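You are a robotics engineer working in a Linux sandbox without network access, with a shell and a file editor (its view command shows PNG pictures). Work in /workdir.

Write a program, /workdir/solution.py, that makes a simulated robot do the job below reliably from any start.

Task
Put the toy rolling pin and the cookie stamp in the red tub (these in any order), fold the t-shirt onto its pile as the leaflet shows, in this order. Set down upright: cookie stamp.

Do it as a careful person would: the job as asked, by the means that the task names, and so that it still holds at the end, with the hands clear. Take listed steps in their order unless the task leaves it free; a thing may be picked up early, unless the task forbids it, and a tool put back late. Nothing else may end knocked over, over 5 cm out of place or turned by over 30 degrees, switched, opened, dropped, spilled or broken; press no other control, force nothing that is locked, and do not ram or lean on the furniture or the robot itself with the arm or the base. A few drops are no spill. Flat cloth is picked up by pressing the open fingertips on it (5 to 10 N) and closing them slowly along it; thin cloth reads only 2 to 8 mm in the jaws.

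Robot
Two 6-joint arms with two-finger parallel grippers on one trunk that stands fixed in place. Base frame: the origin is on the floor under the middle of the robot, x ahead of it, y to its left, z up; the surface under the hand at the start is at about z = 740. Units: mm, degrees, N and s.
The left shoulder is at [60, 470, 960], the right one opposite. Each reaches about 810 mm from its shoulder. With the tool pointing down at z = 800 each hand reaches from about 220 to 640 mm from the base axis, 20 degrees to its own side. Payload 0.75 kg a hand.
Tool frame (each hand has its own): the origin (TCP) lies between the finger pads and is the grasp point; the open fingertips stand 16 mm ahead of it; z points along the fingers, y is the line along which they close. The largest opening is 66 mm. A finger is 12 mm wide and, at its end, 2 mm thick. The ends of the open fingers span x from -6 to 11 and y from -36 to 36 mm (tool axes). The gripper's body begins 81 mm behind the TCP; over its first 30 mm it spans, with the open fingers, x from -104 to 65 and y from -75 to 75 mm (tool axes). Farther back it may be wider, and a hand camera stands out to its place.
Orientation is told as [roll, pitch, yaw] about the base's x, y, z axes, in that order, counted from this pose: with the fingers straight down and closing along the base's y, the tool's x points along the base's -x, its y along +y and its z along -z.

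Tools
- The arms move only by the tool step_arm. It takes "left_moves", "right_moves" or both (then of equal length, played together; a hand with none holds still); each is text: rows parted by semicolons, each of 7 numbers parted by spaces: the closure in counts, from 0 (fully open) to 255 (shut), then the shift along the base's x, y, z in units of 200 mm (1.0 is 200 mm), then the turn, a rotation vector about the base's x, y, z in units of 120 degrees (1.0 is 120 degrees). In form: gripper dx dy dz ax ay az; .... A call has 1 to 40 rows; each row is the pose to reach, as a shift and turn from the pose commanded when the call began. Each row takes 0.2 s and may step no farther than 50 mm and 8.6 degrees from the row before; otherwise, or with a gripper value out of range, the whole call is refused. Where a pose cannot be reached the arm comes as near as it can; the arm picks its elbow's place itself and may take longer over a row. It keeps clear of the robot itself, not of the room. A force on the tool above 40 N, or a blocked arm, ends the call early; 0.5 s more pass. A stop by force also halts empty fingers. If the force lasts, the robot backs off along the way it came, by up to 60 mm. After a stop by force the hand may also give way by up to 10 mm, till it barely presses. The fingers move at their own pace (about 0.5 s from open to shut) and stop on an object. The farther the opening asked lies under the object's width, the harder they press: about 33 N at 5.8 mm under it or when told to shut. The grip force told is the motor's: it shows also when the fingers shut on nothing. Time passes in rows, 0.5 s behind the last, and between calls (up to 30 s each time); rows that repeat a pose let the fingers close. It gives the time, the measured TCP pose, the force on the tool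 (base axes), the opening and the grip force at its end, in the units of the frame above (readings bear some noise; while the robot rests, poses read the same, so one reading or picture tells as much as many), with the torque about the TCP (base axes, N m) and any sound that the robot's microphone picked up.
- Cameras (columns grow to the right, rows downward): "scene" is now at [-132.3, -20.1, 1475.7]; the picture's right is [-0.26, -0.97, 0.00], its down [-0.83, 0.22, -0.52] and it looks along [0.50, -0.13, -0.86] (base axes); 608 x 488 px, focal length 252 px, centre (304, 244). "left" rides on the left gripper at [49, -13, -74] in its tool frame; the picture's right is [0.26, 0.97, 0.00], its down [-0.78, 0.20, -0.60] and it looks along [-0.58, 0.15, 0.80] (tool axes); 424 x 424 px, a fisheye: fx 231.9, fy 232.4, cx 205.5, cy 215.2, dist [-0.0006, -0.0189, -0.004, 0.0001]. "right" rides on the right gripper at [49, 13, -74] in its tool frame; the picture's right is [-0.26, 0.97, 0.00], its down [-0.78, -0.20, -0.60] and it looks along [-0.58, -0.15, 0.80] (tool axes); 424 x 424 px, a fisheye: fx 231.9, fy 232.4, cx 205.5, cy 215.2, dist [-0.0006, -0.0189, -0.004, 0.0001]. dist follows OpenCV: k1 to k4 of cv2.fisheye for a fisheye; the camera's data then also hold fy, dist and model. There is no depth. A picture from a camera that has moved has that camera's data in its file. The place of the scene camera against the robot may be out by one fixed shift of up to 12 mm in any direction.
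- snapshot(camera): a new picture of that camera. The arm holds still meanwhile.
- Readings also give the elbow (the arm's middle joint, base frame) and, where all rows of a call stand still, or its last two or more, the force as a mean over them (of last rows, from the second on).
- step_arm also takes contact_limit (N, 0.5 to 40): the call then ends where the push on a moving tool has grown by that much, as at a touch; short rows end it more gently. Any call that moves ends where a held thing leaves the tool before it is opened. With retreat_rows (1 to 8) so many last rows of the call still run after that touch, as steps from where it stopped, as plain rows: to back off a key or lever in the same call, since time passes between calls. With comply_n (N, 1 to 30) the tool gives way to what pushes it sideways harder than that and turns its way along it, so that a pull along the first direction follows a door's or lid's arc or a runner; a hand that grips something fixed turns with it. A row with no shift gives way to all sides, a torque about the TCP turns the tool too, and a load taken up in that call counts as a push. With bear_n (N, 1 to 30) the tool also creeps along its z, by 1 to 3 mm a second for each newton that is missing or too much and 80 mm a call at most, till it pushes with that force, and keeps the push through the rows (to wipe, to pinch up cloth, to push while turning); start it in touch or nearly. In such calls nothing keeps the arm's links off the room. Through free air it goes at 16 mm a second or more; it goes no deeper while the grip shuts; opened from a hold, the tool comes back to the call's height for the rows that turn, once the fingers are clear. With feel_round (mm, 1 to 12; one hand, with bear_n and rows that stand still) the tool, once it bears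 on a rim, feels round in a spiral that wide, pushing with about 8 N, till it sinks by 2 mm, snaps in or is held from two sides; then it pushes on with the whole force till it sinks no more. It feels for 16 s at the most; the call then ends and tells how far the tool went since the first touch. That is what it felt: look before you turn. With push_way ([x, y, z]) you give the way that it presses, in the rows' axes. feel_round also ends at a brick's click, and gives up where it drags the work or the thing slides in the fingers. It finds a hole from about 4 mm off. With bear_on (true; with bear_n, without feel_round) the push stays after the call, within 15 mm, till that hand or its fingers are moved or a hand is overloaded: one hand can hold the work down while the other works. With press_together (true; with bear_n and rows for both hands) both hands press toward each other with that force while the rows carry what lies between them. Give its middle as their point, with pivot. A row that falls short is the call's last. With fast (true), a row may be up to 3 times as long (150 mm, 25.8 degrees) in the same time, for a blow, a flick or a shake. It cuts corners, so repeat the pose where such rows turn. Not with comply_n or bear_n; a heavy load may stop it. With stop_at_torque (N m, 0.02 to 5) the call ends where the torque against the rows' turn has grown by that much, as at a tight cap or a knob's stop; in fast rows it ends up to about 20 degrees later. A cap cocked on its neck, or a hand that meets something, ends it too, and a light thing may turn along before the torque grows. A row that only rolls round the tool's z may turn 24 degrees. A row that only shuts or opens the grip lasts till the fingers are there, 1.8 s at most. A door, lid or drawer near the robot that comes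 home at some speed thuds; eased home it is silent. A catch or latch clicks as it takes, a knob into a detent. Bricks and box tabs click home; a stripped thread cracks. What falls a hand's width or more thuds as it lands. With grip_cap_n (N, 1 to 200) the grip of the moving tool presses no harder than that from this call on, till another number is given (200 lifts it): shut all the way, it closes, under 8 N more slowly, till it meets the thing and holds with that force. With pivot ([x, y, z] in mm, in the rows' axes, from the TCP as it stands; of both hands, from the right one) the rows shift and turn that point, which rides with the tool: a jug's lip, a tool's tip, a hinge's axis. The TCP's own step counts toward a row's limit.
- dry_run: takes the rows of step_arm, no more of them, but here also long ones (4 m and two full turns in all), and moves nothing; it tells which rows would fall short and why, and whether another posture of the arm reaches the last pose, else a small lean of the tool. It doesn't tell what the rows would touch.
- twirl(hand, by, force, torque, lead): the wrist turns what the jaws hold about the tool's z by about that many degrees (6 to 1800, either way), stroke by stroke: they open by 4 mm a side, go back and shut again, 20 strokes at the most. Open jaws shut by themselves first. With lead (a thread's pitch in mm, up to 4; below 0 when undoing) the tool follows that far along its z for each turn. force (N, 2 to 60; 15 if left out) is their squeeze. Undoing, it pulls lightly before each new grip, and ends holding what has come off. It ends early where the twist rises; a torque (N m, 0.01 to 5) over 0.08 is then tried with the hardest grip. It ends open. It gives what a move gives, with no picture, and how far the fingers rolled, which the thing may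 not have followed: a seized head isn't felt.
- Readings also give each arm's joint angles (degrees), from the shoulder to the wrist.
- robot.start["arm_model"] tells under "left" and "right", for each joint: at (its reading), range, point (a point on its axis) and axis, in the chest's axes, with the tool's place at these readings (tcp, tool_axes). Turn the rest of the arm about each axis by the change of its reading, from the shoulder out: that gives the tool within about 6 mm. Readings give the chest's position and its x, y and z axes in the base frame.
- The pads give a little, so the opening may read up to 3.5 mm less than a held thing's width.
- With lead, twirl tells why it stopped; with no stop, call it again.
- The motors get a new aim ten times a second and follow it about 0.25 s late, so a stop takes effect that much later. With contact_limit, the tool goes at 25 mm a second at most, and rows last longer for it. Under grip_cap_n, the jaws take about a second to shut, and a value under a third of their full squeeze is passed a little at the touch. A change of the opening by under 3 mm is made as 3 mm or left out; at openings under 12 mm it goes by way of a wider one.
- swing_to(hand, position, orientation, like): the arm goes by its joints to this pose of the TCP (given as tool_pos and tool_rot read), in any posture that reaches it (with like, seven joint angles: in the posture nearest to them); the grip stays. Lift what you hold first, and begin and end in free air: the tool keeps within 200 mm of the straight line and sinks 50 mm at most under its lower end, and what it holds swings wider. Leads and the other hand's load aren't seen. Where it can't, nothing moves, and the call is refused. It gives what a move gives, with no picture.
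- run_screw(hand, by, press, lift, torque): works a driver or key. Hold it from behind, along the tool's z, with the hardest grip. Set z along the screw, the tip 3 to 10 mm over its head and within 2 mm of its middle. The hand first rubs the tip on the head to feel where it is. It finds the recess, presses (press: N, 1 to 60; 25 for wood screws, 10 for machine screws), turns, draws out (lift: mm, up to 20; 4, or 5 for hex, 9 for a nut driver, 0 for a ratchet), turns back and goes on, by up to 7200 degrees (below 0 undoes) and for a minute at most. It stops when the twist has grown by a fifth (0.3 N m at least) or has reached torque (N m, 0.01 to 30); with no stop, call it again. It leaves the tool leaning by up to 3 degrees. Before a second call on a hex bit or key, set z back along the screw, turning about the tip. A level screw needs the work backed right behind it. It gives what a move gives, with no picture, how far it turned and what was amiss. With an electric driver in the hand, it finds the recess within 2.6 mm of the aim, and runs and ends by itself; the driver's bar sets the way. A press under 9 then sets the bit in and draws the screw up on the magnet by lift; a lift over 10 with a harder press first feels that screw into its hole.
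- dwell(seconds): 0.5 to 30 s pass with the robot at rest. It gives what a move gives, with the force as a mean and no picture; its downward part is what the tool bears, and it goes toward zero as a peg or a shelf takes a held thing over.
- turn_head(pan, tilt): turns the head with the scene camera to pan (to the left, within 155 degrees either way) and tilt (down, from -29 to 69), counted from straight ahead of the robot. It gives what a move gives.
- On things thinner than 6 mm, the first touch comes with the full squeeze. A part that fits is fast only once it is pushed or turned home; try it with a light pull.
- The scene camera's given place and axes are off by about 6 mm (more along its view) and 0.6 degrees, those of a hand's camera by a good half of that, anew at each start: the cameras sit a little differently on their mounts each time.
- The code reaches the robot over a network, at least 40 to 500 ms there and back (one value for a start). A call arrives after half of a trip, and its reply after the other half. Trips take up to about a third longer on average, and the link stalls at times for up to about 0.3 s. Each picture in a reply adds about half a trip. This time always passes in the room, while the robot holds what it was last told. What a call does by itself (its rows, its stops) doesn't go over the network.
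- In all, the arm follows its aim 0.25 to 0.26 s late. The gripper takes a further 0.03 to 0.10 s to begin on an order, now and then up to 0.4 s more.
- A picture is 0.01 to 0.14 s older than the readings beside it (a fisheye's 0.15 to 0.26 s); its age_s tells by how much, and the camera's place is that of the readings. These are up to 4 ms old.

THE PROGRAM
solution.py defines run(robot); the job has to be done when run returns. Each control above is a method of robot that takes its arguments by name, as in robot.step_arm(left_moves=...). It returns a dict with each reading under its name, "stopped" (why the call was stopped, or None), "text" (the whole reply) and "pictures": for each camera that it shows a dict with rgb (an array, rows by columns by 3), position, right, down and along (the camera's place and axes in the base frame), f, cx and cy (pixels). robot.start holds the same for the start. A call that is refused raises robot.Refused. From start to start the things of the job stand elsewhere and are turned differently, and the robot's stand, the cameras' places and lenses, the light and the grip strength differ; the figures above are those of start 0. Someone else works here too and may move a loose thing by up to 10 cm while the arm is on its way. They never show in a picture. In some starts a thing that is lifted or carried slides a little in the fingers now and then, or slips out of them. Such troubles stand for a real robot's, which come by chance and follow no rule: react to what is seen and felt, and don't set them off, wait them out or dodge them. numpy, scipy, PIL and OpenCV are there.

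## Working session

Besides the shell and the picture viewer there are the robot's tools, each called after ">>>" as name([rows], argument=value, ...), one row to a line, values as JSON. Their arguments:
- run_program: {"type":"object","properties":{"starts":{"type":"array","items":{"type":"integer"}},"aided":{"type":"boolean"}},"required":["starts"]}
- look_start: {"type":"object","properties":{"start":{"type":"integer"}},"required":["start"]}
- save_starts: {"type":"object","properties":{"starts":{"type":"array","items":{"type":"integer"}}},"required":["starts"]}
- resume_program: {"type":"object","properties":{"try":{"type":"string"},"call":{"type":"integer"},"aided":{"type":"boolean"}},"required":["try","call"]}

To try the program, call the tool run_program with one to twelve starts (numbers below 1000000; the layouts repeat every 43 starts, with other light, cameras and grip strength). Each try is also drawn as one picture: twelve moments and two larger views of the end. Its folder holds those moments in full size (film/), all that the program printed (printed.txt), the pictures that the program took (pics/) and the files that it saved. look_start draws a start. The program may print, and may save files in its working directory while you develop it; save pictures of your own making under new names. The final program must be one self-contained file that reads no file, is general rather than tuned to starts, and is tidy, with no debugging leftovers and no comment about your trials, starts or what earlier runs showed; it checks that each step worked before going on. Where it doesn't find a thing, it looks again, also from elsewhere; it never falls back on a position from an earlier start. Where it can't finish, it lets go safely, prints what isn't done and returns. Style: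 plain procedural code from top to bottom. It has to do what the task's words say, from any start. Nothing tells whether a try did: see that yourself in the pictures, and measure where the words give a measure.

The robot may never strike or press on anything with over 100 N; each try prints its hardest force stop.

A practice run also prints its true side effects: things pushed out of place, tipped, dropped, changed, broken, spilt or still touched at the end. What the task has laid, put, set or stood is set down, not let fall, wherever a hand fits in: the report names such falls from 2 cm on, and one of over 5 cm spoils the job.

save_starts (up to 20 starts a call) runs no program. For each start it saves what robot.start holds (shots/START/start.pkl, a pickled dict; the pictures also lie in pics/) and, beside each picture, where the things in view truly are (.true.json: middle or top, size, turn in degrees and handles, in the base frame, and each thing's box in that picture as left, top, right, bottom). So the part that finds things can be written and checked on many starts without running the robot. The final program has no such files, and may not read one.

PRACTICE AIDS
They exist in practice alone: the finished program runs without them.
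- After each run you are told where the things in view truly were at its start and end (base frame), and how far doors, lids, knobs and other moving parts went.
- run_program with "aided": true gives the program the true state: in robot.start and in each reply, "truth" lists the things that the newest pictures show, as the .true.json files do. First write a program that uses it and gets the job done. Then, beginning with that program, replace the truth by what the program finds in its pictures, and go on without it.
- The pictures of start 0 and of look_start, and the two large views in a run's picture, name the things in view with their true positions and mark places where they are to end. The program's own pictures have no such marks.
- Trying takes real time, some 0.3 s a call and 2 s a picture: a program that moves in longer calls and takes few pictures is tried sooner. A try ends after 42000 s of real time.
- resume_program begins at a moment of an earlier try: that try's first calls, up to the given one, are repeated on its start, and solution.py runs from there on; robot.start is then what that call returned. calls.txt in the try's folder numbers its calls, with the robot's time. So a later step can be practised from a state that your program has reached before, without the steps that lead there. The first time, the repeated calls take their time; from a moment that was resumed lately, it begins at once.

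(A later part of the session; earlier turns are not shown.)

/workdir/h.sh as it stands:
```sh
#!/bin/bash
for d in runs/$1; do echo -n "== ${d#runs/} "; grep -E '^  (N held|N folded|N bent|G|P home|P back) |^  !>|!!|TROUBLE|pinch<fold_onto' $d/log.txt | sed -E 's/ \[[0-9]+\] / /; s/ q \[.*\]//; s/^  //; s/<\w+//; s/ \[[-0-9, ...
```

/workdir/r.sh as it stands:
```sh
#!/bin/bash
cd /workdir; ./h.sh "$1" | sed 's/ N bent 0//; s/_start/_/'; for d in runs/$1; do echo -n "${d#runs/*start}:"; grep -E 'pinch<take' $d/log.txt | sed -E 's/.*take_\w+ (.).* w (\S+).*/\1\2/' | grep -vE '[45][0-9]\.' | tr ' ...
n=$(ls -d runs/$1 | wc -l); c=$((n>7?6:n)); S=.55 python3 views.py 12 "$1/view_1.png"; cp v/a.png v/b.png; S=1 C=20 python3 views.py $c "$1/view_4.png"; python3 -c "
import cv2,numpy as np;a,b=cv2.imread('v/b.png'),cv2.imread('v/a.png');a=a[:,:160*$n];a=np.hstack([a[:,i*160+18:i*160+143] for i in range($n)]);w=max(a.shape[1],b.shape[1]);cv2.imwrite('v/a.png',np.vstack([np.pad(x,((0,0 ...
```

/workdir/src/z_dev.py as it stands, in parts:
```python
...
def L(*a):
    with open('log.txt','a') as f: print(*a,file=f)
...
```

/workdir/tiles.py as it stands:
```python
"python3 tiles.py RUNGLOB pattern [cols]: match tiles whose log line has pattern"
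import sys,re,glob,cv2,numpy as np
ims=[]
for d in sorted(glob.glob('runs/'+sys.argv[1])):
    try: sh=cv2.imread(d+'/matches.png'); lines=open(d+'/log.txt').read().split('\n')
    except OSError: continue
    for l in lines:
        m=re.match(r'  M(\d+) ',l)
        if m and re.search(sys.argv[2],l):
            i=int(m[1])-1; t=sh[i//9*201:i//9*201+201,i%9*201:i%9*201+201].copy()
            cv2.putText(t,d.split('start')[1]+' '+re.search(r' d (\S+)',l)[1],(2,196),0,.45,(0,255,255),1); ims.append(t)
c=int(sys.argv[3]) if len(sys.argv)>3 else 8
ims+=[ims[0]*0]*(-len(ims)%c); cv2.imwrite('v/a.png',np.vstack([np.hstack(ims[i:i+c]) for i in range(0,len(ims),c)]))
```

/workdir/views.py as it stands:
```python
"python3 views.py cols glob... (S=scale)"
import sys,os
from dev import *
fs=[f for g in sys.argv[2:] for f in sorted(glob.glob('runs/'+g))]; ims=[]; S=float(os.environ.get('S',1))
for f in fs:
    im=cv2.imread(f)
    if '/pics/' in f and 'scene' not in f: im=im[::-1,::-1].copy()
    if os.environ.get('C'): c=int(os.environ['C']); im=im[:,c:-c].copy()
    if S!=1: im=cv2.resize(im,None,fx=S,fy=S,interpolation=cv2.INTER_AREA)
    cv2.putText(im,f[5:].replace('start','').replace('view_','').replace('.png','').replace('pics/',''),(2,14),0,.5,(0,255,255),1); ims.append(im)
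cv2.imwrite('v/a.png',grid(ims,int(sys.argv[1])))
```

```bash
cd /workdir; ./r.sh '049*' | cut -c1-330
```

```text
== 049_12 h 158 156 W -14 162 h 458,-587 6 l 7.3  r 8.1  u [-96,92] l [90,91,102,107] r [-84,-88,-95,-97] hem [[80,24],[77,-60]] neck [87,21] top 813 b 452,-584 5 
== 049_16 h 162 146 h 161 159 W -12 166 h 383,-550 -28 l 7.0  r 7.0  u [-105,94] l [98,96,98,104] r [-84,-91,-103,-101] hem [[61,25],[69,-51]] neck [86,4] top 819 b 382,-545 -29 
== 049_17 h 160 158 W -8 163 h 423,-627 -6 N bent 10 l 8.0  r 7.1  u [-91,108] l [97,96,91,90] r [-81,-84,-90,-94] hem [[104,39],[89,-35]] neck [89,-8] top 817 b 422,-622 -5 
== 049_19 h 155 153 W -13 159 h 384,-552 23 l 6.2  r 7.6  u [-94,93] l [91,89,94,97] r [-81,-79,-79,-77] hem [[80,30],[85,-25]] neck [91,-8] top 814 #154 364 push_pile r 66.0 !! stopped in row 3 (right hand): the force on the tool passed its limit at 47 N (the readings are from after the stop); the commanded pose is now the meas
== 049_2 h 161 156 W -13 163 h 426,-462 5 l 8.1  r 7.8  u [-101,95] l [93,98,98,106] r [-82,-80,-81,-84] hem [[82,38],[67,-40]] neck [88,1] top 815 b 422,-455 4 
== 049_23 h 156 155 W -15 156 h 363,-485 7 l 6.6  r 7.0  u [-101,93] l [84,83,78,75] r [-77,-81,-83,-83] hem [[64,10],[71,-25]] neck [81,-6] top 816 b 371,-478 4 
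== 049_24 h 170 166 h 156 157 W -13 160 h 398,-544 -2 l 8.4  r 6.5  u [-105,97] l [100,100,102,102] r [-80,-81,-88,-87] hem [[74,51],[69,-44]] neck [87,-10] top 817 b 397,-539 -3 
== 049_4 h 154 156 W -3 162 h 398,-610 -5 N bent 16 l 6.5  r 7.8  u [-101,110] l [103,98,90,87] r [-75,-76,-78,-75] hem [[79,26],[70,-19]] neck [78,4] top 825 b 401,-606 -6 
== 049_5 h 151 165 h 155 167 h 159 148 W -14 157 h 491,-555 7 l 6.1  r 7.0  u [-99,92] l [82,86,91,91] r [-81,-87,-96,-94] hem [[91,53],[71,-54]] neck [94,6] top 818 b 490,-555 11 
== 049_7 h 145 152 h 157 159 W -14 164 h 422,-537 -22 l 8.1  r 7.0  u [-96,101] l [97,99,102,111] r [-85,-82,-83,-85] hem [[77,43],[82,-49]] neck [89,8] top 820 b 425,-535 -23 
12:l3.5 r3.5 16:l3.4 r3.4 17:l4.0 r4.0 19:l3.4 r3.6 2:l4.7 r3.4 23:l4.2 r4.2 24:l3.5 r3.5 4:l5.0 r0.0 r3.5 5:l3.4 r3.6 7:l3.3 r3.3 
```

View /workdir/v/a.png

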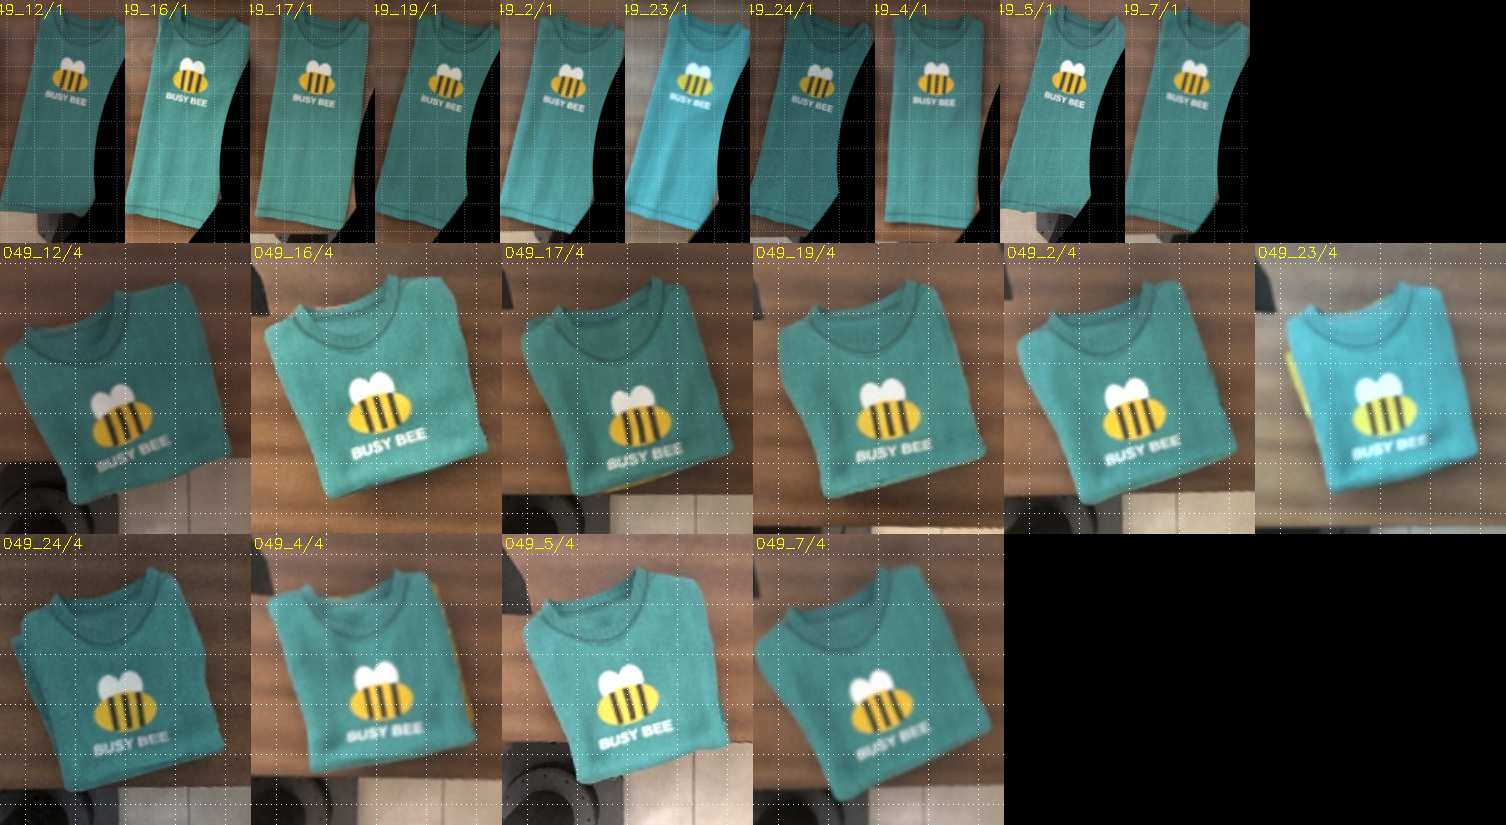

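```bash
cd /workdir; f(){ sed -E 's/ \[[0-9]+\] / /; s/ q \[[^]]*\]//; s/<\w+//' | cut -c1-${1:-125}; }; awk '/^  G cor/{f=1} f' runs/049_start19/log.txt | f | tail -n +2 | tail -24; echo; grep -A7 'flat_shirt<take_shoulder' runs/049_start4/log.txt | f; echo; awk '/^  E/{f=1} /take_hem/{exit} f' runs/049_start24/log.txt | grep -vE 'park<|find_tub' | f 110 | head -30
```

```text
#140 331 park r [300,-620,980,0,0,0] e [0,-1,-1] F [-4,3,-2] w 66.0 
  M42 #141 search [384,-536,795] 18 d [10,14] fit 0.84
  N steer [384,-536,768] 18 [382,-552,768] 25 [8,10,0] -3
#142 334 push_pile r [318,-423,793,-72,9,-29] e [-1,0,2] F [1,0,2] w 66.0 
#143 336 push_pile r [318,-423,748,-72,9,-29] e [-2,-1,-1] F [-6,-1,11] w 65.5 
  N push -90 to [386,-550,748] 24 off 28 -8
#144 341 push_pile r [306,-437,858,-66,12,-27] e [3,2,0] F [-1,-1,-5] w 66.0 
#145 344 park r [300,-620,980,0,0,0] e [0,0,-3] F [-6,2,-3] w 66.0 
  M43 #146 search [385,-541,795] 18 d [-2,9] fit 0.82
  N steer [385,-541,768] 18 [382,-552,768] 25 [3,8,0] -4
#147 348 push_pile r [318,-428,793,-72,9,-29] e [3,1,3] F [1,0,2] w 66.0 
#148 349 push_pile r [318,-428,748,-72,9,-29] e [-3,-1,-2] F [-6,-2,11] w 65.5 
  N push -90 to [386,-550,748] 22 off 28 -8
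#149 354 push_pile r [310,-434,858,-68,11,-28] e [0,1,-1] F [0,-2,-5] w 66.0 
#150 357 park r [300,-620,980,0,0,0] e [-3,-1,-2] F [-5,2,-2] w 66.0 
  M44 #151 search [386,-541,795] 21 d [0,9] fit 0.85
  N steer [386,-541,768] 21 [382,-552,768] 25 [1,8,0] -2
#152 361 push_pile r [315,-431,793,-69,11,-28] e [-1,-1,5] F [1,2,1] w 66.0 
#153 362 push_pile r [315,-431,748,-69,11,-28] e [-2,-1,-2] F [-13,-3,25] w 64.4 
  N push -90 to [388,-550,748] 24 off 28 -8
#154 364 push_pile r [306,-438,858,-66,12,-27] e [15,-1,-112] F [1,0,0] w 66.0 !! stopped in row 3 (right hand): the force on
#155 367 park r [300,-620,980,0,0,0] e [-10,2,-5] F [-5,3,-3] w 66.0 
  M45 #156 search [386,-543,795] 21 d [-2,8] fit 0.86
  P back 156 [391,-543,750] 21 [386,-546,770] 21

  M28 #60 flat_shirt [546,-267,743] -16 d [-5,2] fit 0.97
#61 123 hover r [604,-142,786,6,14,1] e [-3,-3,-6] F [-8,-5,2] w 39.0 
  M29 #62 hover [603,-135,745] 3 d [0,7] fit 0.94
#63 126 press r [603,-135,739,6,15,2] e [2,3,5] F [14,8,0] w 39.0 
#64 128 pinch r [603,-135,731,6,15,2] e [4,5,17] F [-10,-7,1] w 0.0 
#65 130 pinch r [595,-133,764,6,15,2] e [2,1,1] F [14,10,-4] w 43.5 
#66 131 press r [595,-133,739,6,15,2] e [0,1,5] F [-9,-6,6] w 43.5 
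#67 134 pinch r [595,-133,736,6,15,2] e [2,3,8] F [-6,-4,8] w 3.5 

  E [-0.23,0.09,0.22,1.87,3.02,-2.76,-0.74,-0.42,-0.21,3.34,2.13,1.62,-22.68,-2.68]
#15 30 look_in_tub l [444,163,845,0,0,0] e [0,-1,-2] F [2,-1,3] w 65.9 
  M3 #16 look_in_tub [496,165,785] 0 d [-3,2] fit 0.68
  M4 #16 look_in_tub [380,225,775] 0 d [-52,44] fit 0.22
  M5 #16 look_in_tub [548,229,775] 0 d [51,48] fit 0.31
  M6 #16 look_in_tub [578,233,775] 0 d [16,52] fit 0.25
  M7 #16 look_in_tub [523,111,760] -11 d [22,-39] fit 0.05
  M8 #18 search [396,25,771] 0 d [-40,-80] fit 0.93
#19 37 pick l [387,37,824,-53,6,-8] e [0,3,1] F [2,-2,3] w 57.0 
  M9 #20 pick [395,29,771] 0 d [-1,4] fit 0.87
#21 38 pick l [399,23,774,-53,8,-10] e [0,0,-2] F [1,-1,2] w 57.0 
#22 40 close_on l [399,23,774,-53,8,-10] e [-1,-1,-4] F [4,-4,8] w 27.5 
#23 42 set_in_tub l [432,181,830,-38,10,-8] e [-2,0,1] F [7,-6,-3] w 27.3 
  M10 #24 ><set_in_tub [496,170,785] 3 d [0,5] fit 0.84
  M11 #24 ><set_in_tub [496,170,785] 3 d [0,5] fit 0.84
#25 44 set_in_tub l [438,177,788,-38,10,-8] e [1,0,1] F [1,-2,2] w 27.3 
#26 45 set_in_tub l [438,177,776,-38,10,-8] e [0,1,0] F [1,-2,1] w 27.3 
#27 47 set_in_tub l [438,177,835,-38,10,-8] e [4,0,0] F [-1,0,-3] w 40.5 
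#30 53 look_in_tub l [443,163,845,0,0,0] e [-1,-1,-1] F [2,-2,3] w 63.5 
  M13 #31 look_in_tub [484,165,785] -1 d [-14,2] fit 0.67
  M14 #31 look_in_tub [435,181,775] -1 d [14,-1] fit 0.87
  M15 #31 look_in_tub [454,195,760] 29 d [-34,46] fit 0.28
  M16 #33 search [317,168,756] 84 d [-108,62] fit 0.96
#34 60 pick l [318,182,797,-96,-1,-10] e [-1,0,0] F [1,-1,2] w 57.5 
  M17 #35 pick [315,167,756] 85 d [-2,0] fit 0.82
#36 62 pick l [315,160,747,-95,-1,-13] e [0,0,2] F [2,-1,2] w 57.5 
#37 64 close_on l [315,160,747,-95,-1,-13] e [0,1,-1] F [0,1,10] w 30.8 
#38 67 set_in_tub l [488,150,825,3,13,1] e [-1,-1,-2] F [-7,6,0] w 30.8 
  M18 #39 ><set_in_tub [502,166,785] 1 d [18,1] fit 0.71
  M19 #39 ><set_in_tub [502,167,785] 3 d [18,2] fit 0.70
```

```bash
cd /workdir; f(){ sed -E 's/ \[[0-9]+\] / /; s/ q \[[^]]*\]//; s/<\w+//' | cut -c1-${1:-125}; }; awk '/^  M19/{f=1} /take_hem/{exit} f' runs/049_start24/log.txt | grep -vE 'park<|find_tub' | f 100 | tail -n +2 | head -24; python3 tiles.py '049_start24' 'look_in_tub|set_in_tub|pick' 9; cp v/a.png v/b.png; python3 -c "
import cv2;a=cv2.imread('/workdir/v/b.png');cv2.imwrite('/workdir/v/a.png',cv2.resize(a,None,fx=.75,fy=.75,interpolation=cv2.INTER_AREA))"
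```

```text
#40 69 set_in_tub l [495,150,761,3,13,1] e [1,-1,3] F [1,-2,4] w 30.8 
#41 70 set_in_tub l [495,150,749,3,13,1] e [2,-1,8] F [-3,1,11] w 30.8 
#42 72 set_in_tub l [495,150,835,3,13,1] e [2,2,-1] F [0,0,-4] w 41.6 
#45 78 look_in_tub l [447,162,845,1,0,0] e [-2,0,-2] F [1,-2,3] w 65.9 
  M21 #46 look_in_tub [498,166,785] 1 d [-4,3] fit 0.67
  M22 #46 look_in_tub [475,165,775] 1 d [42,-15] fit 0.31
  M23 #46 look_in_tub [528,184,775] 1 d [29,2] fit 0.60
  M24 #46 look_in_tub [491,153,760] -13 d [-11,2] fit 0.79
  M25 #48 flat_shirt [492,-186,743] 6 d [-8,-36] fit 0.93
```

View /workdir/v/a.png

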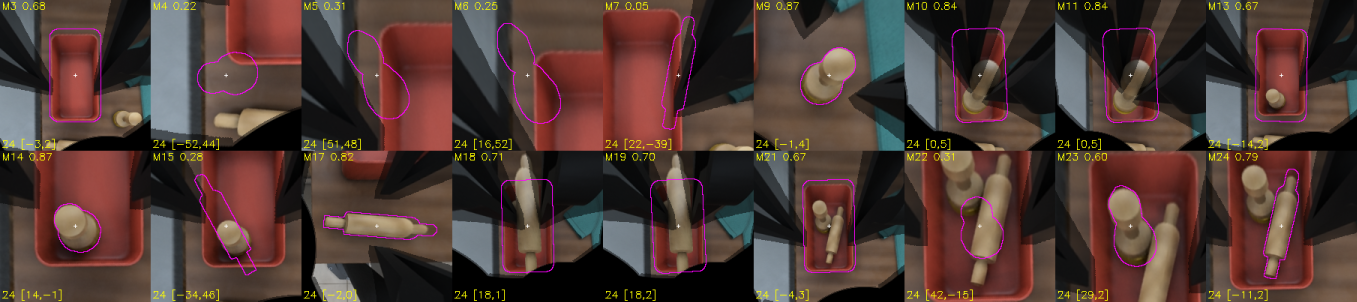

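```bash
cd /workdir; python3 - <<'EOF'
from dev import *
fs=[f for f in sorted(glob.glob('runs/049_start24/pics/*.png')) if 'right' not in f]; L=[f for f in fs if 'left' in f]; print([f[-12:-4] for f in L])
ims=[]
for f in L[6:10]:
    im=cv2.resize(cv2.imread(f)[::-1,::-1],(340,340),interpolation=cv2.INTER_AREA); cv2.putText(im,f[-12:-4],(2,12),0,.5,(0,255,255)); ims.append(im)
cv2.imwrite('v/a.png',np.hstack(ims))
EOF
grep -h ' fit \[' runs/049*/log.txt | sed 's/  N fit //' | cut -c1-130
```

```text
['000_left', '004_left', '007_left', '019_left', '024_left', '029_left', '037_left', '042_left', '048_left', '056_left', '061_left', '069_left', '130_left']
[3,2,0,-30,5,-33,0,-6,1,-19,9,-31,-137,-52] [1,-3,-1,1,1,0,-8,-3,2,2,3,2] [191,146,122,134] 25
[0,-2,1,9,5,12,2,-4,0,-9,-4,-17,-133,-40] [-3,3,-1,2,-3,1,-3,-3,1,0,2,2] [171,149,124,141] 24
[5,-2,1,-16,-1,18,2,-3,2,-10,-14,-6,-160,87] [-2,5,-2,-3,-2,2,-1,-1,1,1,1,1] [162,150,126,138] 20
[1,3,-3,-26,-7,35,-3,0,-2,24,4,-3,-33,-84] [3,1,1,-1,-6,1,-3,-1,0,0,3,-1] [177,142,126,148] 32
[-8,-2,2,24,10,-7,-3,-3,-3,36,0,-24,-83,-7] [-1,-4,3,5,4,-2,-4,0,2,-3,-1,0] [167,160,119,151] 26
[-10,5,-2,17,-1,10,-10,-2,-2,32,6,33,-16,-19] [0,-5,0,7,3,-3,-5,-1,1,-2,2,-1] [175,144,120,141] 24
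[-2,1,2,19,30,-28,-7,-4,-2,33,21,16,-227,-27] [0,-2,1,2,1,-3,-7,2,3,-2,-2,-2] [169,149,119,145] 20
[2,2,1,-27,9,59,-6,-1,-1,4,28,-10,-99,-49] [-4,-1,-2,4,-4,1,1,1,1,-4,2,-2] [186,146,117,141] 21
[-1,2,2,-20,-2,25,-7,-2,-2,16,24,-11,-36,-122] [0,-6,0,7,-1,0,-5,-4,1,-3,7,-1] [187,137,123,143] 31
[-8,1,-2,21,-7,-34,0,-5,-1,9,-2,-3,-65,47] [2,7,1,0,-3,-1,-4,-2,1,0,-1,2] [177,148,123,140] 30
```

View /workdir/v/a.png

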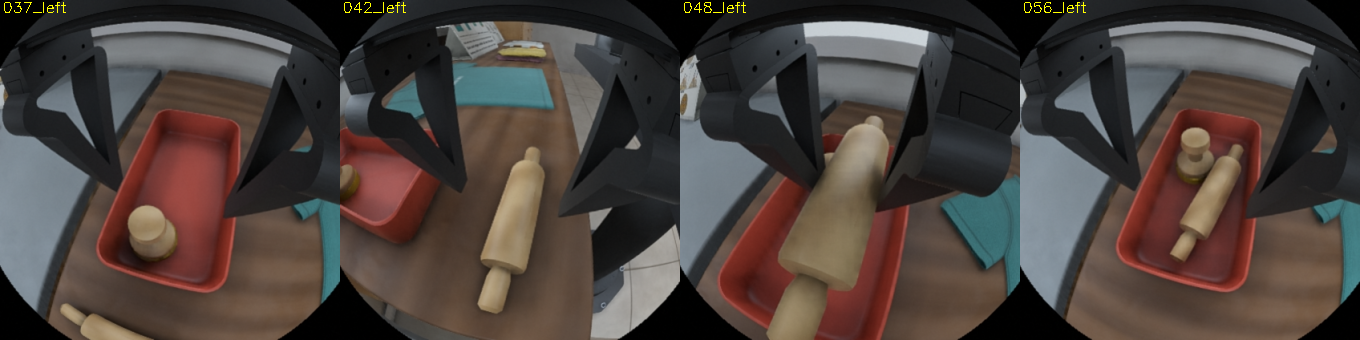

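```bash
cd /workdir && cat mk.sh && wc -l src/* && cat src/a_base.py src/b_vision.py
```

```text
#!/bin/bash
cd /workdir
cat src/[a-e]_*.py > solution.py
[ "$1" = final ] || cat src/z_dev.py >> solution.py
python3 -m py_compile solution.py
  274 src/a_base.py
  144 src/b_vision.py
   64 src/c_calib.py
  146 src/c_toys.py
  375 src/d_shirt.py
   46 src/e_run.py
  131 src/z_dev.py
 1180 total
"""Put the rolling pin and the cookie stamp in the red tub, then fold the t-shirt onto its pile.

Lengths are in mm, angles in degrees, forces in N, all in the robot's base frame.
"""
from types import SimpleNamespace

import cv2
import numpy as np
from scipy.optimize import least_squares
from scipy.spatial.transform import Rotation
from scipy.stats import theilslopes

HANDS = ("left", "right")
SHOULDER = {"left": np.array([60.0, 470, 960]), "right": np.array([60.0, -470, 960])}
PARKED = {"left": (300, 440, 980), "right": (300, -620, 980)}
UPPER_ARM, FOREARM, WRIST_TO_TCP, TCP_TO_TIPS = 306, 300, 200, 16
FINGERS_DOWN = np.diag([-1.0, 1, -1])
UP = np.array([0, 0, 1.0])
OPEN = 66

TABLE = 740
CLOTH = TABLE + 2
PILE_TOP = TABLE + 41
PACKET_TOP = PILE_TOP + 14
TUB_FLOOR = TABLE + 4
TUB_RIM = TABLE + 45

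state = SimpleNamespace()


class Trouble(Exception):
    """A step did not work and cannot be put right."""


# ---------------------------------------------------------------- geometry

def unit(angle):
    return np.array([np.cos(np.radians(angle)), np.sin(np.radians(angle)), 0])


def heading(vector):
    return np.degrees(np.arctan2(vector[1], vector[0]))


def span(vector):
    """Length of the level part of a vector."""
    return np.hypot(vector[0], vector[1])


def wrap(angle, period=360):
    return (angle + period / 2) % period - period / 2


def at(point, z):
    return np.array([point[0], point[1], z], float)


def turn(rotation_vector):
    return Rotation.from_rotvec(rotation_vector, degrees=True).as_matrix()


def turn_between(first, second):
    return Rotation.from_matrix(second @ first.T).as_rotvec(degrees=True)


def bearing(hand, point):
    return heading(point[:3] - SHOULDER[hand])


def reach(hand, point):
    return span(point[:3] - SHOULDER[hand])


# ---------------------------------------------------------------- arms
# A pose is [x, y, z, yaw, lean x, lean y, opening]: where the fingertips are, how the hand is
# turned about the vertical, which way and how far the fingers point out of it, and the jaws' gap.

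def way(point=None, yaw=None, lean=None, opening=None):
    """A waypoint; what is left out stays as it was."""
    pose = np.full(7, np.nan)
    if point is not None:
        pose[:3] = point
    if yaw is not None:
        pose[3] = yaw
    if lean is not None:
        pose[4:6] = np.broadcast_to(lean, 3)[:2]
    if opening is not None:
        pose[6] = opening
    return pose


def tool_frame(pose):
    axes = turn([pose[5], -pose[4], 0]) @ turn(pose[3] * UP) @ FINGERS_DOWN
    return pose[:3] - TCP_TO_TIPS * axes[:, 2], axes


def read_frame(hand):
    axes = Rotation.from_euler("xyz", state.reply[hand + "_tool_rot"], degrees=True).as_matrix() @ FINGERS_DOWN
    return np.array(state.reply[hand + "_tool_pos"], float), axes


def read_pose(hand):
    """The hand's true pose, by its reading and its joints' known errors."""
    tcp, axes = read_frame(hand)
    rotation, shift = bend(hand, tcp, axes, state.errors[hand])
    tcp, axes = rotation @ tcp + shift, rotation @ axes
    fingers = axes[:, 2]
    lean = np.degrees(np.arccos(np.clip(-fingers[2], -1, 1))) * unit(heading(fingers))
    level = turn([lean[1], -lean[0], 0]).T @ axes @ FINGERS_DOWN
    tips = tcp + TCP_TO_TIPS * fingers
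    outward = bearing(hand, tips)
    return way(tips, outward + wrap(heading(level[:, 0]) - outward), lean, gap(hand))


def gap(hand):
    return state.reply[hand + "_gripper_width"]


def here(hand):
    """Where the fingertips were last sent."""
    return state.pose[hand][:3].copy()


def slack(hand, pose):
    """How far inside its reach the wrist is at this pose."""
    tilt = np.radians(span(pose[4:6]))
    fingers = np.sin(tilt) * unit(heading(pose[4:6])) - np.cos(tilt) * UP
    wrist = pose[:3] - (WRIST_TO_TCP + TCP_TO_TIPS) * fingers - SHOULDER[hand]
    stretched = 593 - np.linalg.norm(wrist)
    lowered = 298 - np.hypot(max(span(wrist) - 301, 0), wrist[2] - 54)
    return min(stretched, lowered) if wrist[2] < 92 else stretched


def lean_to_reach(hand, pose):
    """The further outward lean that brings a pose within reach, or nearest to it."""
    outward = unit(bearing(hand, pose))[:2]
    limit = np.clip(55 + 0.4 * (pose[2] - TABLE - 20), 55, 84)
    best, most = 0, -np.inf
    for extra in range(88):
        leaning = pose.copy()
        leaning[4:6] += extra * outward
        if most >= 0 or span(leaning[4:6]) > limit:
            break
        room = slack(hand, leaning)
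        if room > most:
            best, most = extra, room
    return best


def arm_angles(hand, tcp, axes):
    """Swing, upper arm elevation and elbow bend at this tool frame, and the wrist's level reach."""
    wrist = tcp - WRIST_TO_TCP * axes[:, 2] - SHOULDER[hand]
    out, length = span(wrist), min(np.linalg.norm(wrist), UPPER_ARM + FOREARM - 0.1)
    upper = np.arctan2(wrist[2], out) + np.arccos((UPPER_ARM**2 + length**2 - FOREARM**2) / (2 * UPPER_ARM * length))
    fore = np.arctan2(wrist[2] - UPPER_ARM * np.sin(upper), out - UPPER_ARM * np.cos(upper))
    return np.array([heading(wrist), np.degrees(upper), np.degrees(upper - fore)]), out


def bend(hand, tcp, axes, angles):
    """The rotation and shift that small turns of the six joints give to all that rides on the hand."""
    (swing, upper, _), _ = arm_angles(hand, tcp, axes)
    shoulder, wrist, hinge = SHOULDER[hand], tcp - WRIST_TO_TCP * axes[:, 2], unit(swing - 90)
    elbow = shoulder + UPPER_ARM * (np.cos(np.radians(upper)) * unit(swing) + np.sin(np.radians(upper)) * UP)
    joints = ((UP, shoulder), (hinge, shoulder), (-hinge, elbow),
              (wrist - elbow, wrist), (np.cross(wrist - elbow, axes[:, 2]), wrist), (axes[:, 2], wrist))
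    rotation, shift = np.eye(3), np.zeros(3)
    for (axis, pivot), angle in zip(joints, angles):
        step = turn(angle * axis / np.linalg.norm(axis))
        rotation, shift = rotation @ step, shift + rotation @ (pivot - step @ pivot)
    return rotation, shift


def aim(hand, pose, drag):
    """The tool frame to ask for so that the soft joints truly settle at this pose.

    drag tells for each big joint, from -1 to 1, which way it last moved against its friction.
    """
    tcp, axes = tool_frame(pose)
    load = arm_angles(hand, tcp, axes)[1] / 500
    lead = np.array([0, 1.5 * load, -0.35]) + drag * np.array([0.15, 0.55 + 0.65 * load, 0.45])
    rotation, shift = bend(hand, tcp, axes, np.r_[lead, 0, 0, 0] - state.errors[hand])
    return rotation @ tcp + shift, rotation @ axes


def resync(hand):
    """Take the hand's reading as its pose, as after a stop."""
    state.pose[hand][:6] = read_pose(hand)[:6]
    state.sent[hand] = aim(hand, state.pose[hand], state.drag[hand] / 2)


def row_text(frames):
    """step_arm rows that lead from the first (tcp, axes, opening) through the others."""
    start, start_axes, _ = frames[0]
    rows = []
    for tcp, axes, opening in frames[1:]:
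        numbers = np.r_[(tcp - start) / 200, turn_between(start_axes, axes) / 120]
        rows.append(" ".join([str(round(255 * (1 - opening / OPEN)))] + [f"{n:.5f}" for n in numbers]))
    return ";".join(rows)


def play(poses, touching, pressing):
    """Send one list of poses a hand, in step; false if the arms were stopped on the way."""
    frames = {hand: [(*state.sent[hand], 0)] for hand in poses}
    for together in zip(*poses.values()):
        steps = {}
        for hand, pose in zip(poses, together):
            if not pressing:
                moved = arm_angles(hand, *tool_frame(pose))[0] - arm_angles(hand, *tool_frame(state.pose[hand]))[0]
                state.drag[hand] = np.clip(state.drag[hand] + moved / 0.3, -1, 1)
            state.pose[hand] = pose.copy()
            tcp, axes = aim(hand, pose, state.drag[hand])
            steps[hand] = tcp - frames[hand][-1][0], turn_between(frames[hand][-1][1], axes)
        parts = 1 + int(max(max(np.linalg.norm(d) / 49.5, np.linalg.norm(r) / 8.5) for d, r in steps.values()))
        for hand, (shift, rotation) in steps.items():
            for _ in range(parts):
                tcp, axes, _ = frames[hand][-1]
                frames[hand].append((tcp + shift / parts, turn(rotation / parts) @ axes, state.pose[hand][6]))
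    for first in range(0, len(next(iter(frames.values()))) - 1, 40):
        moves = {hand + "_moves": row_text(frames[hand][first:first + 41]) for hand in poses}
        state.reply = state.robot.step_arm(**moves)
        if state.reply["stopped"] or "out of reach" in state.reply["text"]:
            for hand in poses:
                resync(hand)
            return False
    for hand in poses:
        tcp, axes, _ = frames[hand][-1]
        state.sent[hand] = tcp + (0 if touching or pressing else read_pose(hand)[:3] - here(hand)), axes
    return True


def move(ways, step=40, touching=False, pressing=False):
    """Lead the hands through their waypoints together, leaning outward where reach calls for it.

    In free air the error that is left is made up for in the next move; touching and pressing
    moves keep theirs, since it is what pushes.
    """
    legs, fine = len(next(iter(ways.values()))), 12
    ticks = np.arange(legs * fine + 1)
    tracks, cost = {}, np.full(legs * fine, 1e-6)
    for hand, waypoints in ways.items():
        keys = [state.pose[hand]]
        for waypoint in waypoints:
            keys.append(np.where(np.isnan(waypoint), keys[-1], waypoint))
        track = np.stack([np.interp(ticks, ticks[::fine], column) for column in np.transpose(keys)], 1)
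        needed = np.array([0] + [lean_to_reach(hand, pose) for pose in track[1:]], float)
        gone = np.r_[0, np.cumsum(np.linalg.norm(np.diff(track[:, :3], axis=0), axis=1))]
        eased = np.max(needed - 0.3 * np.abs(gone[:, None] - gone), 1)
        eased = np.minimum(eased, np.minimum(0.6 * gone, needed[-1] + 0.6 * (gone[-1] - gone)))
        for pose, extra in zip(track, np.maximum(needed, eased)):
            pose[4:6] += extra * unit(bearing(hand, pose))[:2]
        frames = [tool_frame(pose) for pose in track]
        for i, ((tcp, axes), (next_tcp, next_axes)) in enumerate(zip(frames, frames[1:])):
            cost[i] = max(cost[i], np.linalg.norm(next_tcp - tcp) / step, np.linalg.norm(turn_between(axes, next_axes)) / 8)
        tracks[hand] = track
    stops = []
    for leg in range(legs):
        spent = np.r_[0, np.cumsum(cost[leg * fine:(leg + 1) * fine])]
        rows = max(1, int(np.ceil(spent[-1] - 0.02)))
        stops += list(leg * fine + np.interp(np.arange(1, rows + 1) / rows * spent[-1], spent, ticks[:fine + 1]))
    poses = {hand: np.stack([np.interp(stops, ticks, column) for column in track.T], 1) for hand, track in tracks.items()}
    return play(poses, touching, pressing)


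def go(hand, point=None, yaw=None, lean=None, opening=None, **how):
    return move({hand: [way(point, yaw, lean, opening)]}, **how)


def park(*hands):
    """Raise the hands and take them out of the head camera's view of the table."""
    away = [hand for hand in hands if np.linalg.norm(here(hand) - PARKED[hand]) > 1]
    if away:
        move({hand: [way(at(here(hand), max(here(hand)[2], TABLE + 130))), way(PARKED[hand], 0, 0)] for hand in away}, step=48)


# ---------------------------------------------------------------- seeing
# A shape is a list of point sets about a thing's own origin: convex solids, or a flat outline and its holes.

def lathe(*rings):
    """Convex solid about the z axis through these (radius, z) rings."""
    return np.array([radius * unit(angle) + z * UP for radius, z in rings for angle in range(0, 360, 20)])


def rounded_box(length, width, radius, z):
    corners = [np.sign(unit(angle)) * (length / 2 - radius, width / 2 - radius, 0) + radius * unit(angle)
               for angle in np.arange(7.5, 360, 15)]
    return np.array(corners) + z * UP


def mirrored(*half):
    """Flat outline that is symmetric about its x axis."""
    return [np.array([(x, y, 0) for x, y in half] + [(x, -y, 0) for x, y in half[::-1]], float)]


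ONTO_SIDE = turn([0, 90, 0]).T
TUB = [np.vstack([rounded_box(210, 115, 20, 0), rounded_box(196, 101, 16, TABLE - TUB_RIM)])]
PIN = [lathe((16, -47), (16, 47)) @ ONTO_SIDE, lathe((8, -80), (8, 80)) @ ONTO_SIDE]
STAMP = [lathe((25, -31), (25, -22), (17, -4)), lathe((8, -4), (8, 10)), lathe((8, 8), (13.5, 14), (13.5, 24), (8, 31))]
SHIRT = mirrored((0, 150), (235, 151), (219, 186), (299, 236), (311, 226), (340, 176), (359, 138), (389, 63), (400, 49), (391, 32), (387, 0))
PILE = mirrored((-98, 20), (-93, 72), (-78, 87), (64, 88), (78, 74), (84, 58), (94, 50))
PILE_SIZE = np.array([199, 180])
# Cross-sections of a finger in the tool's frame, a little too large: z, least x, most x, thickness.
FINGER = ((20, -9, 13, 5), (0, -13, 17, 12), (-20, -17, 21, 22), (-40, -22, 28, 38), (-55, -28, 34, 52), (-70, -34, 38, 58))


def channels(camera):
    return cv2.split(cv2.GaussianBlur(camera["rgb"].astype(np.float32), (0, 0), 0.6))


def redness(camera):
    red, green, blue = channels(camera)
    return np.clip(red - 2 * green + blue, 25, 80)


def paleness(camera):
    """High on the toys' light wood."""
    red, green, blue = channels(camera)
    return np.clip(green - blue - 0.35 * np.abs(red - green) + 0.1 * green, 0, 80)


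def yellowness(camera):
    red, green, blue = channels(camera)
    return np.clip((np.minimum(red, green) - blue - 0.5 * np.abs(red - green)) / (green + 20), 0.15, 0.35)


def tealness(camera):
    """1 on the shirt, -1 on the table and about 0 on the grey robot."""
    red, green, _ = channels(camera)
    return np.clip(10 * (green - red) / (green + red + 20), -1, 1)


def pixels(camera, points):
    offset = points - camera["position"]
    x, y, depth = offset @ camera["right"], offset @ camera["down"], offset @ camera["along"]
    off_axis = np.hypot(x, y) + 1e-9
    angle = np.arctan2(off_axis, depth)
    if camera.get("model") == "fisheye":
        bent = angle * (1 + sum(k * angle ** (2 * i + 2) for i, k in enumerate(camera["dist"])))
    else:
        bent = np.tan(np.minimum(angle, 1.3))
    scale = np.where(angle < 1.3, bent, 10) / off_axis
    return camera["cx"] + camera["f"] * scale * x, camera["cy"] + camera.get("fy", camera["f"]) * scale * y


def displaced(camera, rotation, shift):
    turned = {axis: rotation @ camera[axis] for axis in ("right", "down", "along")}
    return {**camera, **turned, "position": rotation @ camera["position"] + shift}


def look(name):
    """A new picture, from its true place; the "clear" mask leaves out the hand's own fingers and the lens's dark rim."""
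    camera = state.robot.snapshot(camera=name)["pictures"][name]
    hidden = np.zeros(camera["rgb"].shape[:2], np.uint8)
    if name == "scene":
        camera = displaced(camera, np.eye(3), state.head_error)
    else:
        camera = displaced(camera, *bend(name, *read_frame(name), state.errors[name]))
        tcp, axes = tool_frame(read_pose(name))
        for side in -1, 1:
            sections = [[(x, side * (gap(name) / 2 + y), z) for x in (back, front) for y in (-3, thick)]
                        for z, back, front, thick in FINGER]
            for section, following in zip(sections, sections[1:]):
                corners = np.stack(pixels(camera, tcp + np.array(section + following) @ axes.T), 1)
                cv2.fillConvexPoly(hidden, cv2.convexHull(corners.astype(np.int32)), 1)
        hidden |= cv2.dilate((cv2.blur(camera["rgb"].max(2), (5, 5)) < 14).astype(np.uint8), np.ones((15, 15)))
    camera["clear"] = np.pad(1.0 - hidden[3:-3, 3:-3], 3).astype(np.float32)
    return camera


def plan_view(camera, image, centre, half, grain):
    """The image laid onto the level plane through centre; rows run along x, columns along y."""
    offsets = np.arange(-half, half + 1) * grain
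    x, y = np.meshgrid(offsets, offsets, indexing="ij")
    column, row = pixels(camera, centre + np.stack([x, y, 0 * x], -1))
    return cv2.remap(image, column.astype(np.float32), row.astype(np.float32), cv2.INTER_LINEAR)


def silhouette(camera, shape, place, yaw, half, grain):
    """The shape as this camera sees it, in the plan view through its place."""
    eye, mask = np.asarray(camera["position"]), np.zeros((2 * half + 1, 2 * half + 1), np.uint8)
    for part in shape:
        points = place + part @ turn(yaw * UP).T
        points = eye + (points - eye) * (place[2] - eye[2]) / (points[:, 2:] - eye[2])
        corners = np.round(8 * ((points - place)[:, 1::-1] / grain + half)).astype(np.int32)
        solid = np.ptp(part[:, 2]) > 1
        cv2.fillPoly(mask, [cv2.convexHull(corners) if solid else corners], int(solid or part is shape[0]), shift=3)
    return mask.astype(np.float32)


def match(camera, image, shape, place, yaw, shift, twist, radius, blur=4):
    """Find the shape's outline among the image's edges, within shift and twist of a guess.

    Only what is in clear view within radius of the shape's origin counts. Gives the place, the
    yaw and how well the image agrees there, from -1 to 1.
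    """
    coarse = np.clip(radius / 40, 2, 6)
    for grain, yaw_step in ((coarse, 2 * np.degrees(coarse / radius)), (coarse / 2.5, 0.4 * np.degrees(coarse / radius))):
        half, room = int(radius / grain), int(np.ceil(shift / grain))
        view = plan_view(camera, image, place, half + room, grain)
        clear = cv2.erode(plan_view(camera, camera["clear"], place, half + room, grain), np.ones((3, 3))) > 0.99
        edges = np.dstack(np.gradient(view)) * clear[..., None]
        disc = np.hypot(*np.mgrid[-half:half + 1, -half:half + 1]) <= half
        closeness = 1 - 0.08 * (np.hypot(*np.mgrid[-room:room + 1, -room:room + 1]) * grain / max(shift, 30)) ** 2
        turns, best = int(twist / yaw_step + 0.5), -np.inf
        for angle in yaw + yaw_step * np.arange(-turns, turns + 1):
            soft = cv2.GaussianBlur(silhouette(camera, shape, place, angle, half, grain), (0, 0), max(blur / grain, 1))
            score = cv2.matchTemplate(edges, np.dstack(np.gradient(soft)) * disc[..., None], cv2.TM_CCORR) * closeness
            if score.max() > best:
                best, found = score.max(), (np.unravel_index(score.argmax(), score.shape), angle, soft)
        (row, column), yaw, soft = found
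        place = place + grain * np.array([row - room, column - room, 0])
        shift, twist = 3 * grain, min(twist, yaw_step)
    window = np.s_[row:row + 2 * half + 1, column:column + 2 * half + 1]
    band = (np.abs(soft - 0.5) < 0.49) & disc
    seen, wanted = view[window][band & clear[window]], soft[band & clear[window]]
    fit = np.corrcoef(seen, wanted)[0, 1] if seen.size > 0.2 * band.sum() and seen.std() > 1e-4 else 0
    return SimpleNamespace(place=place, yaw=yaw, fit=fit)
```

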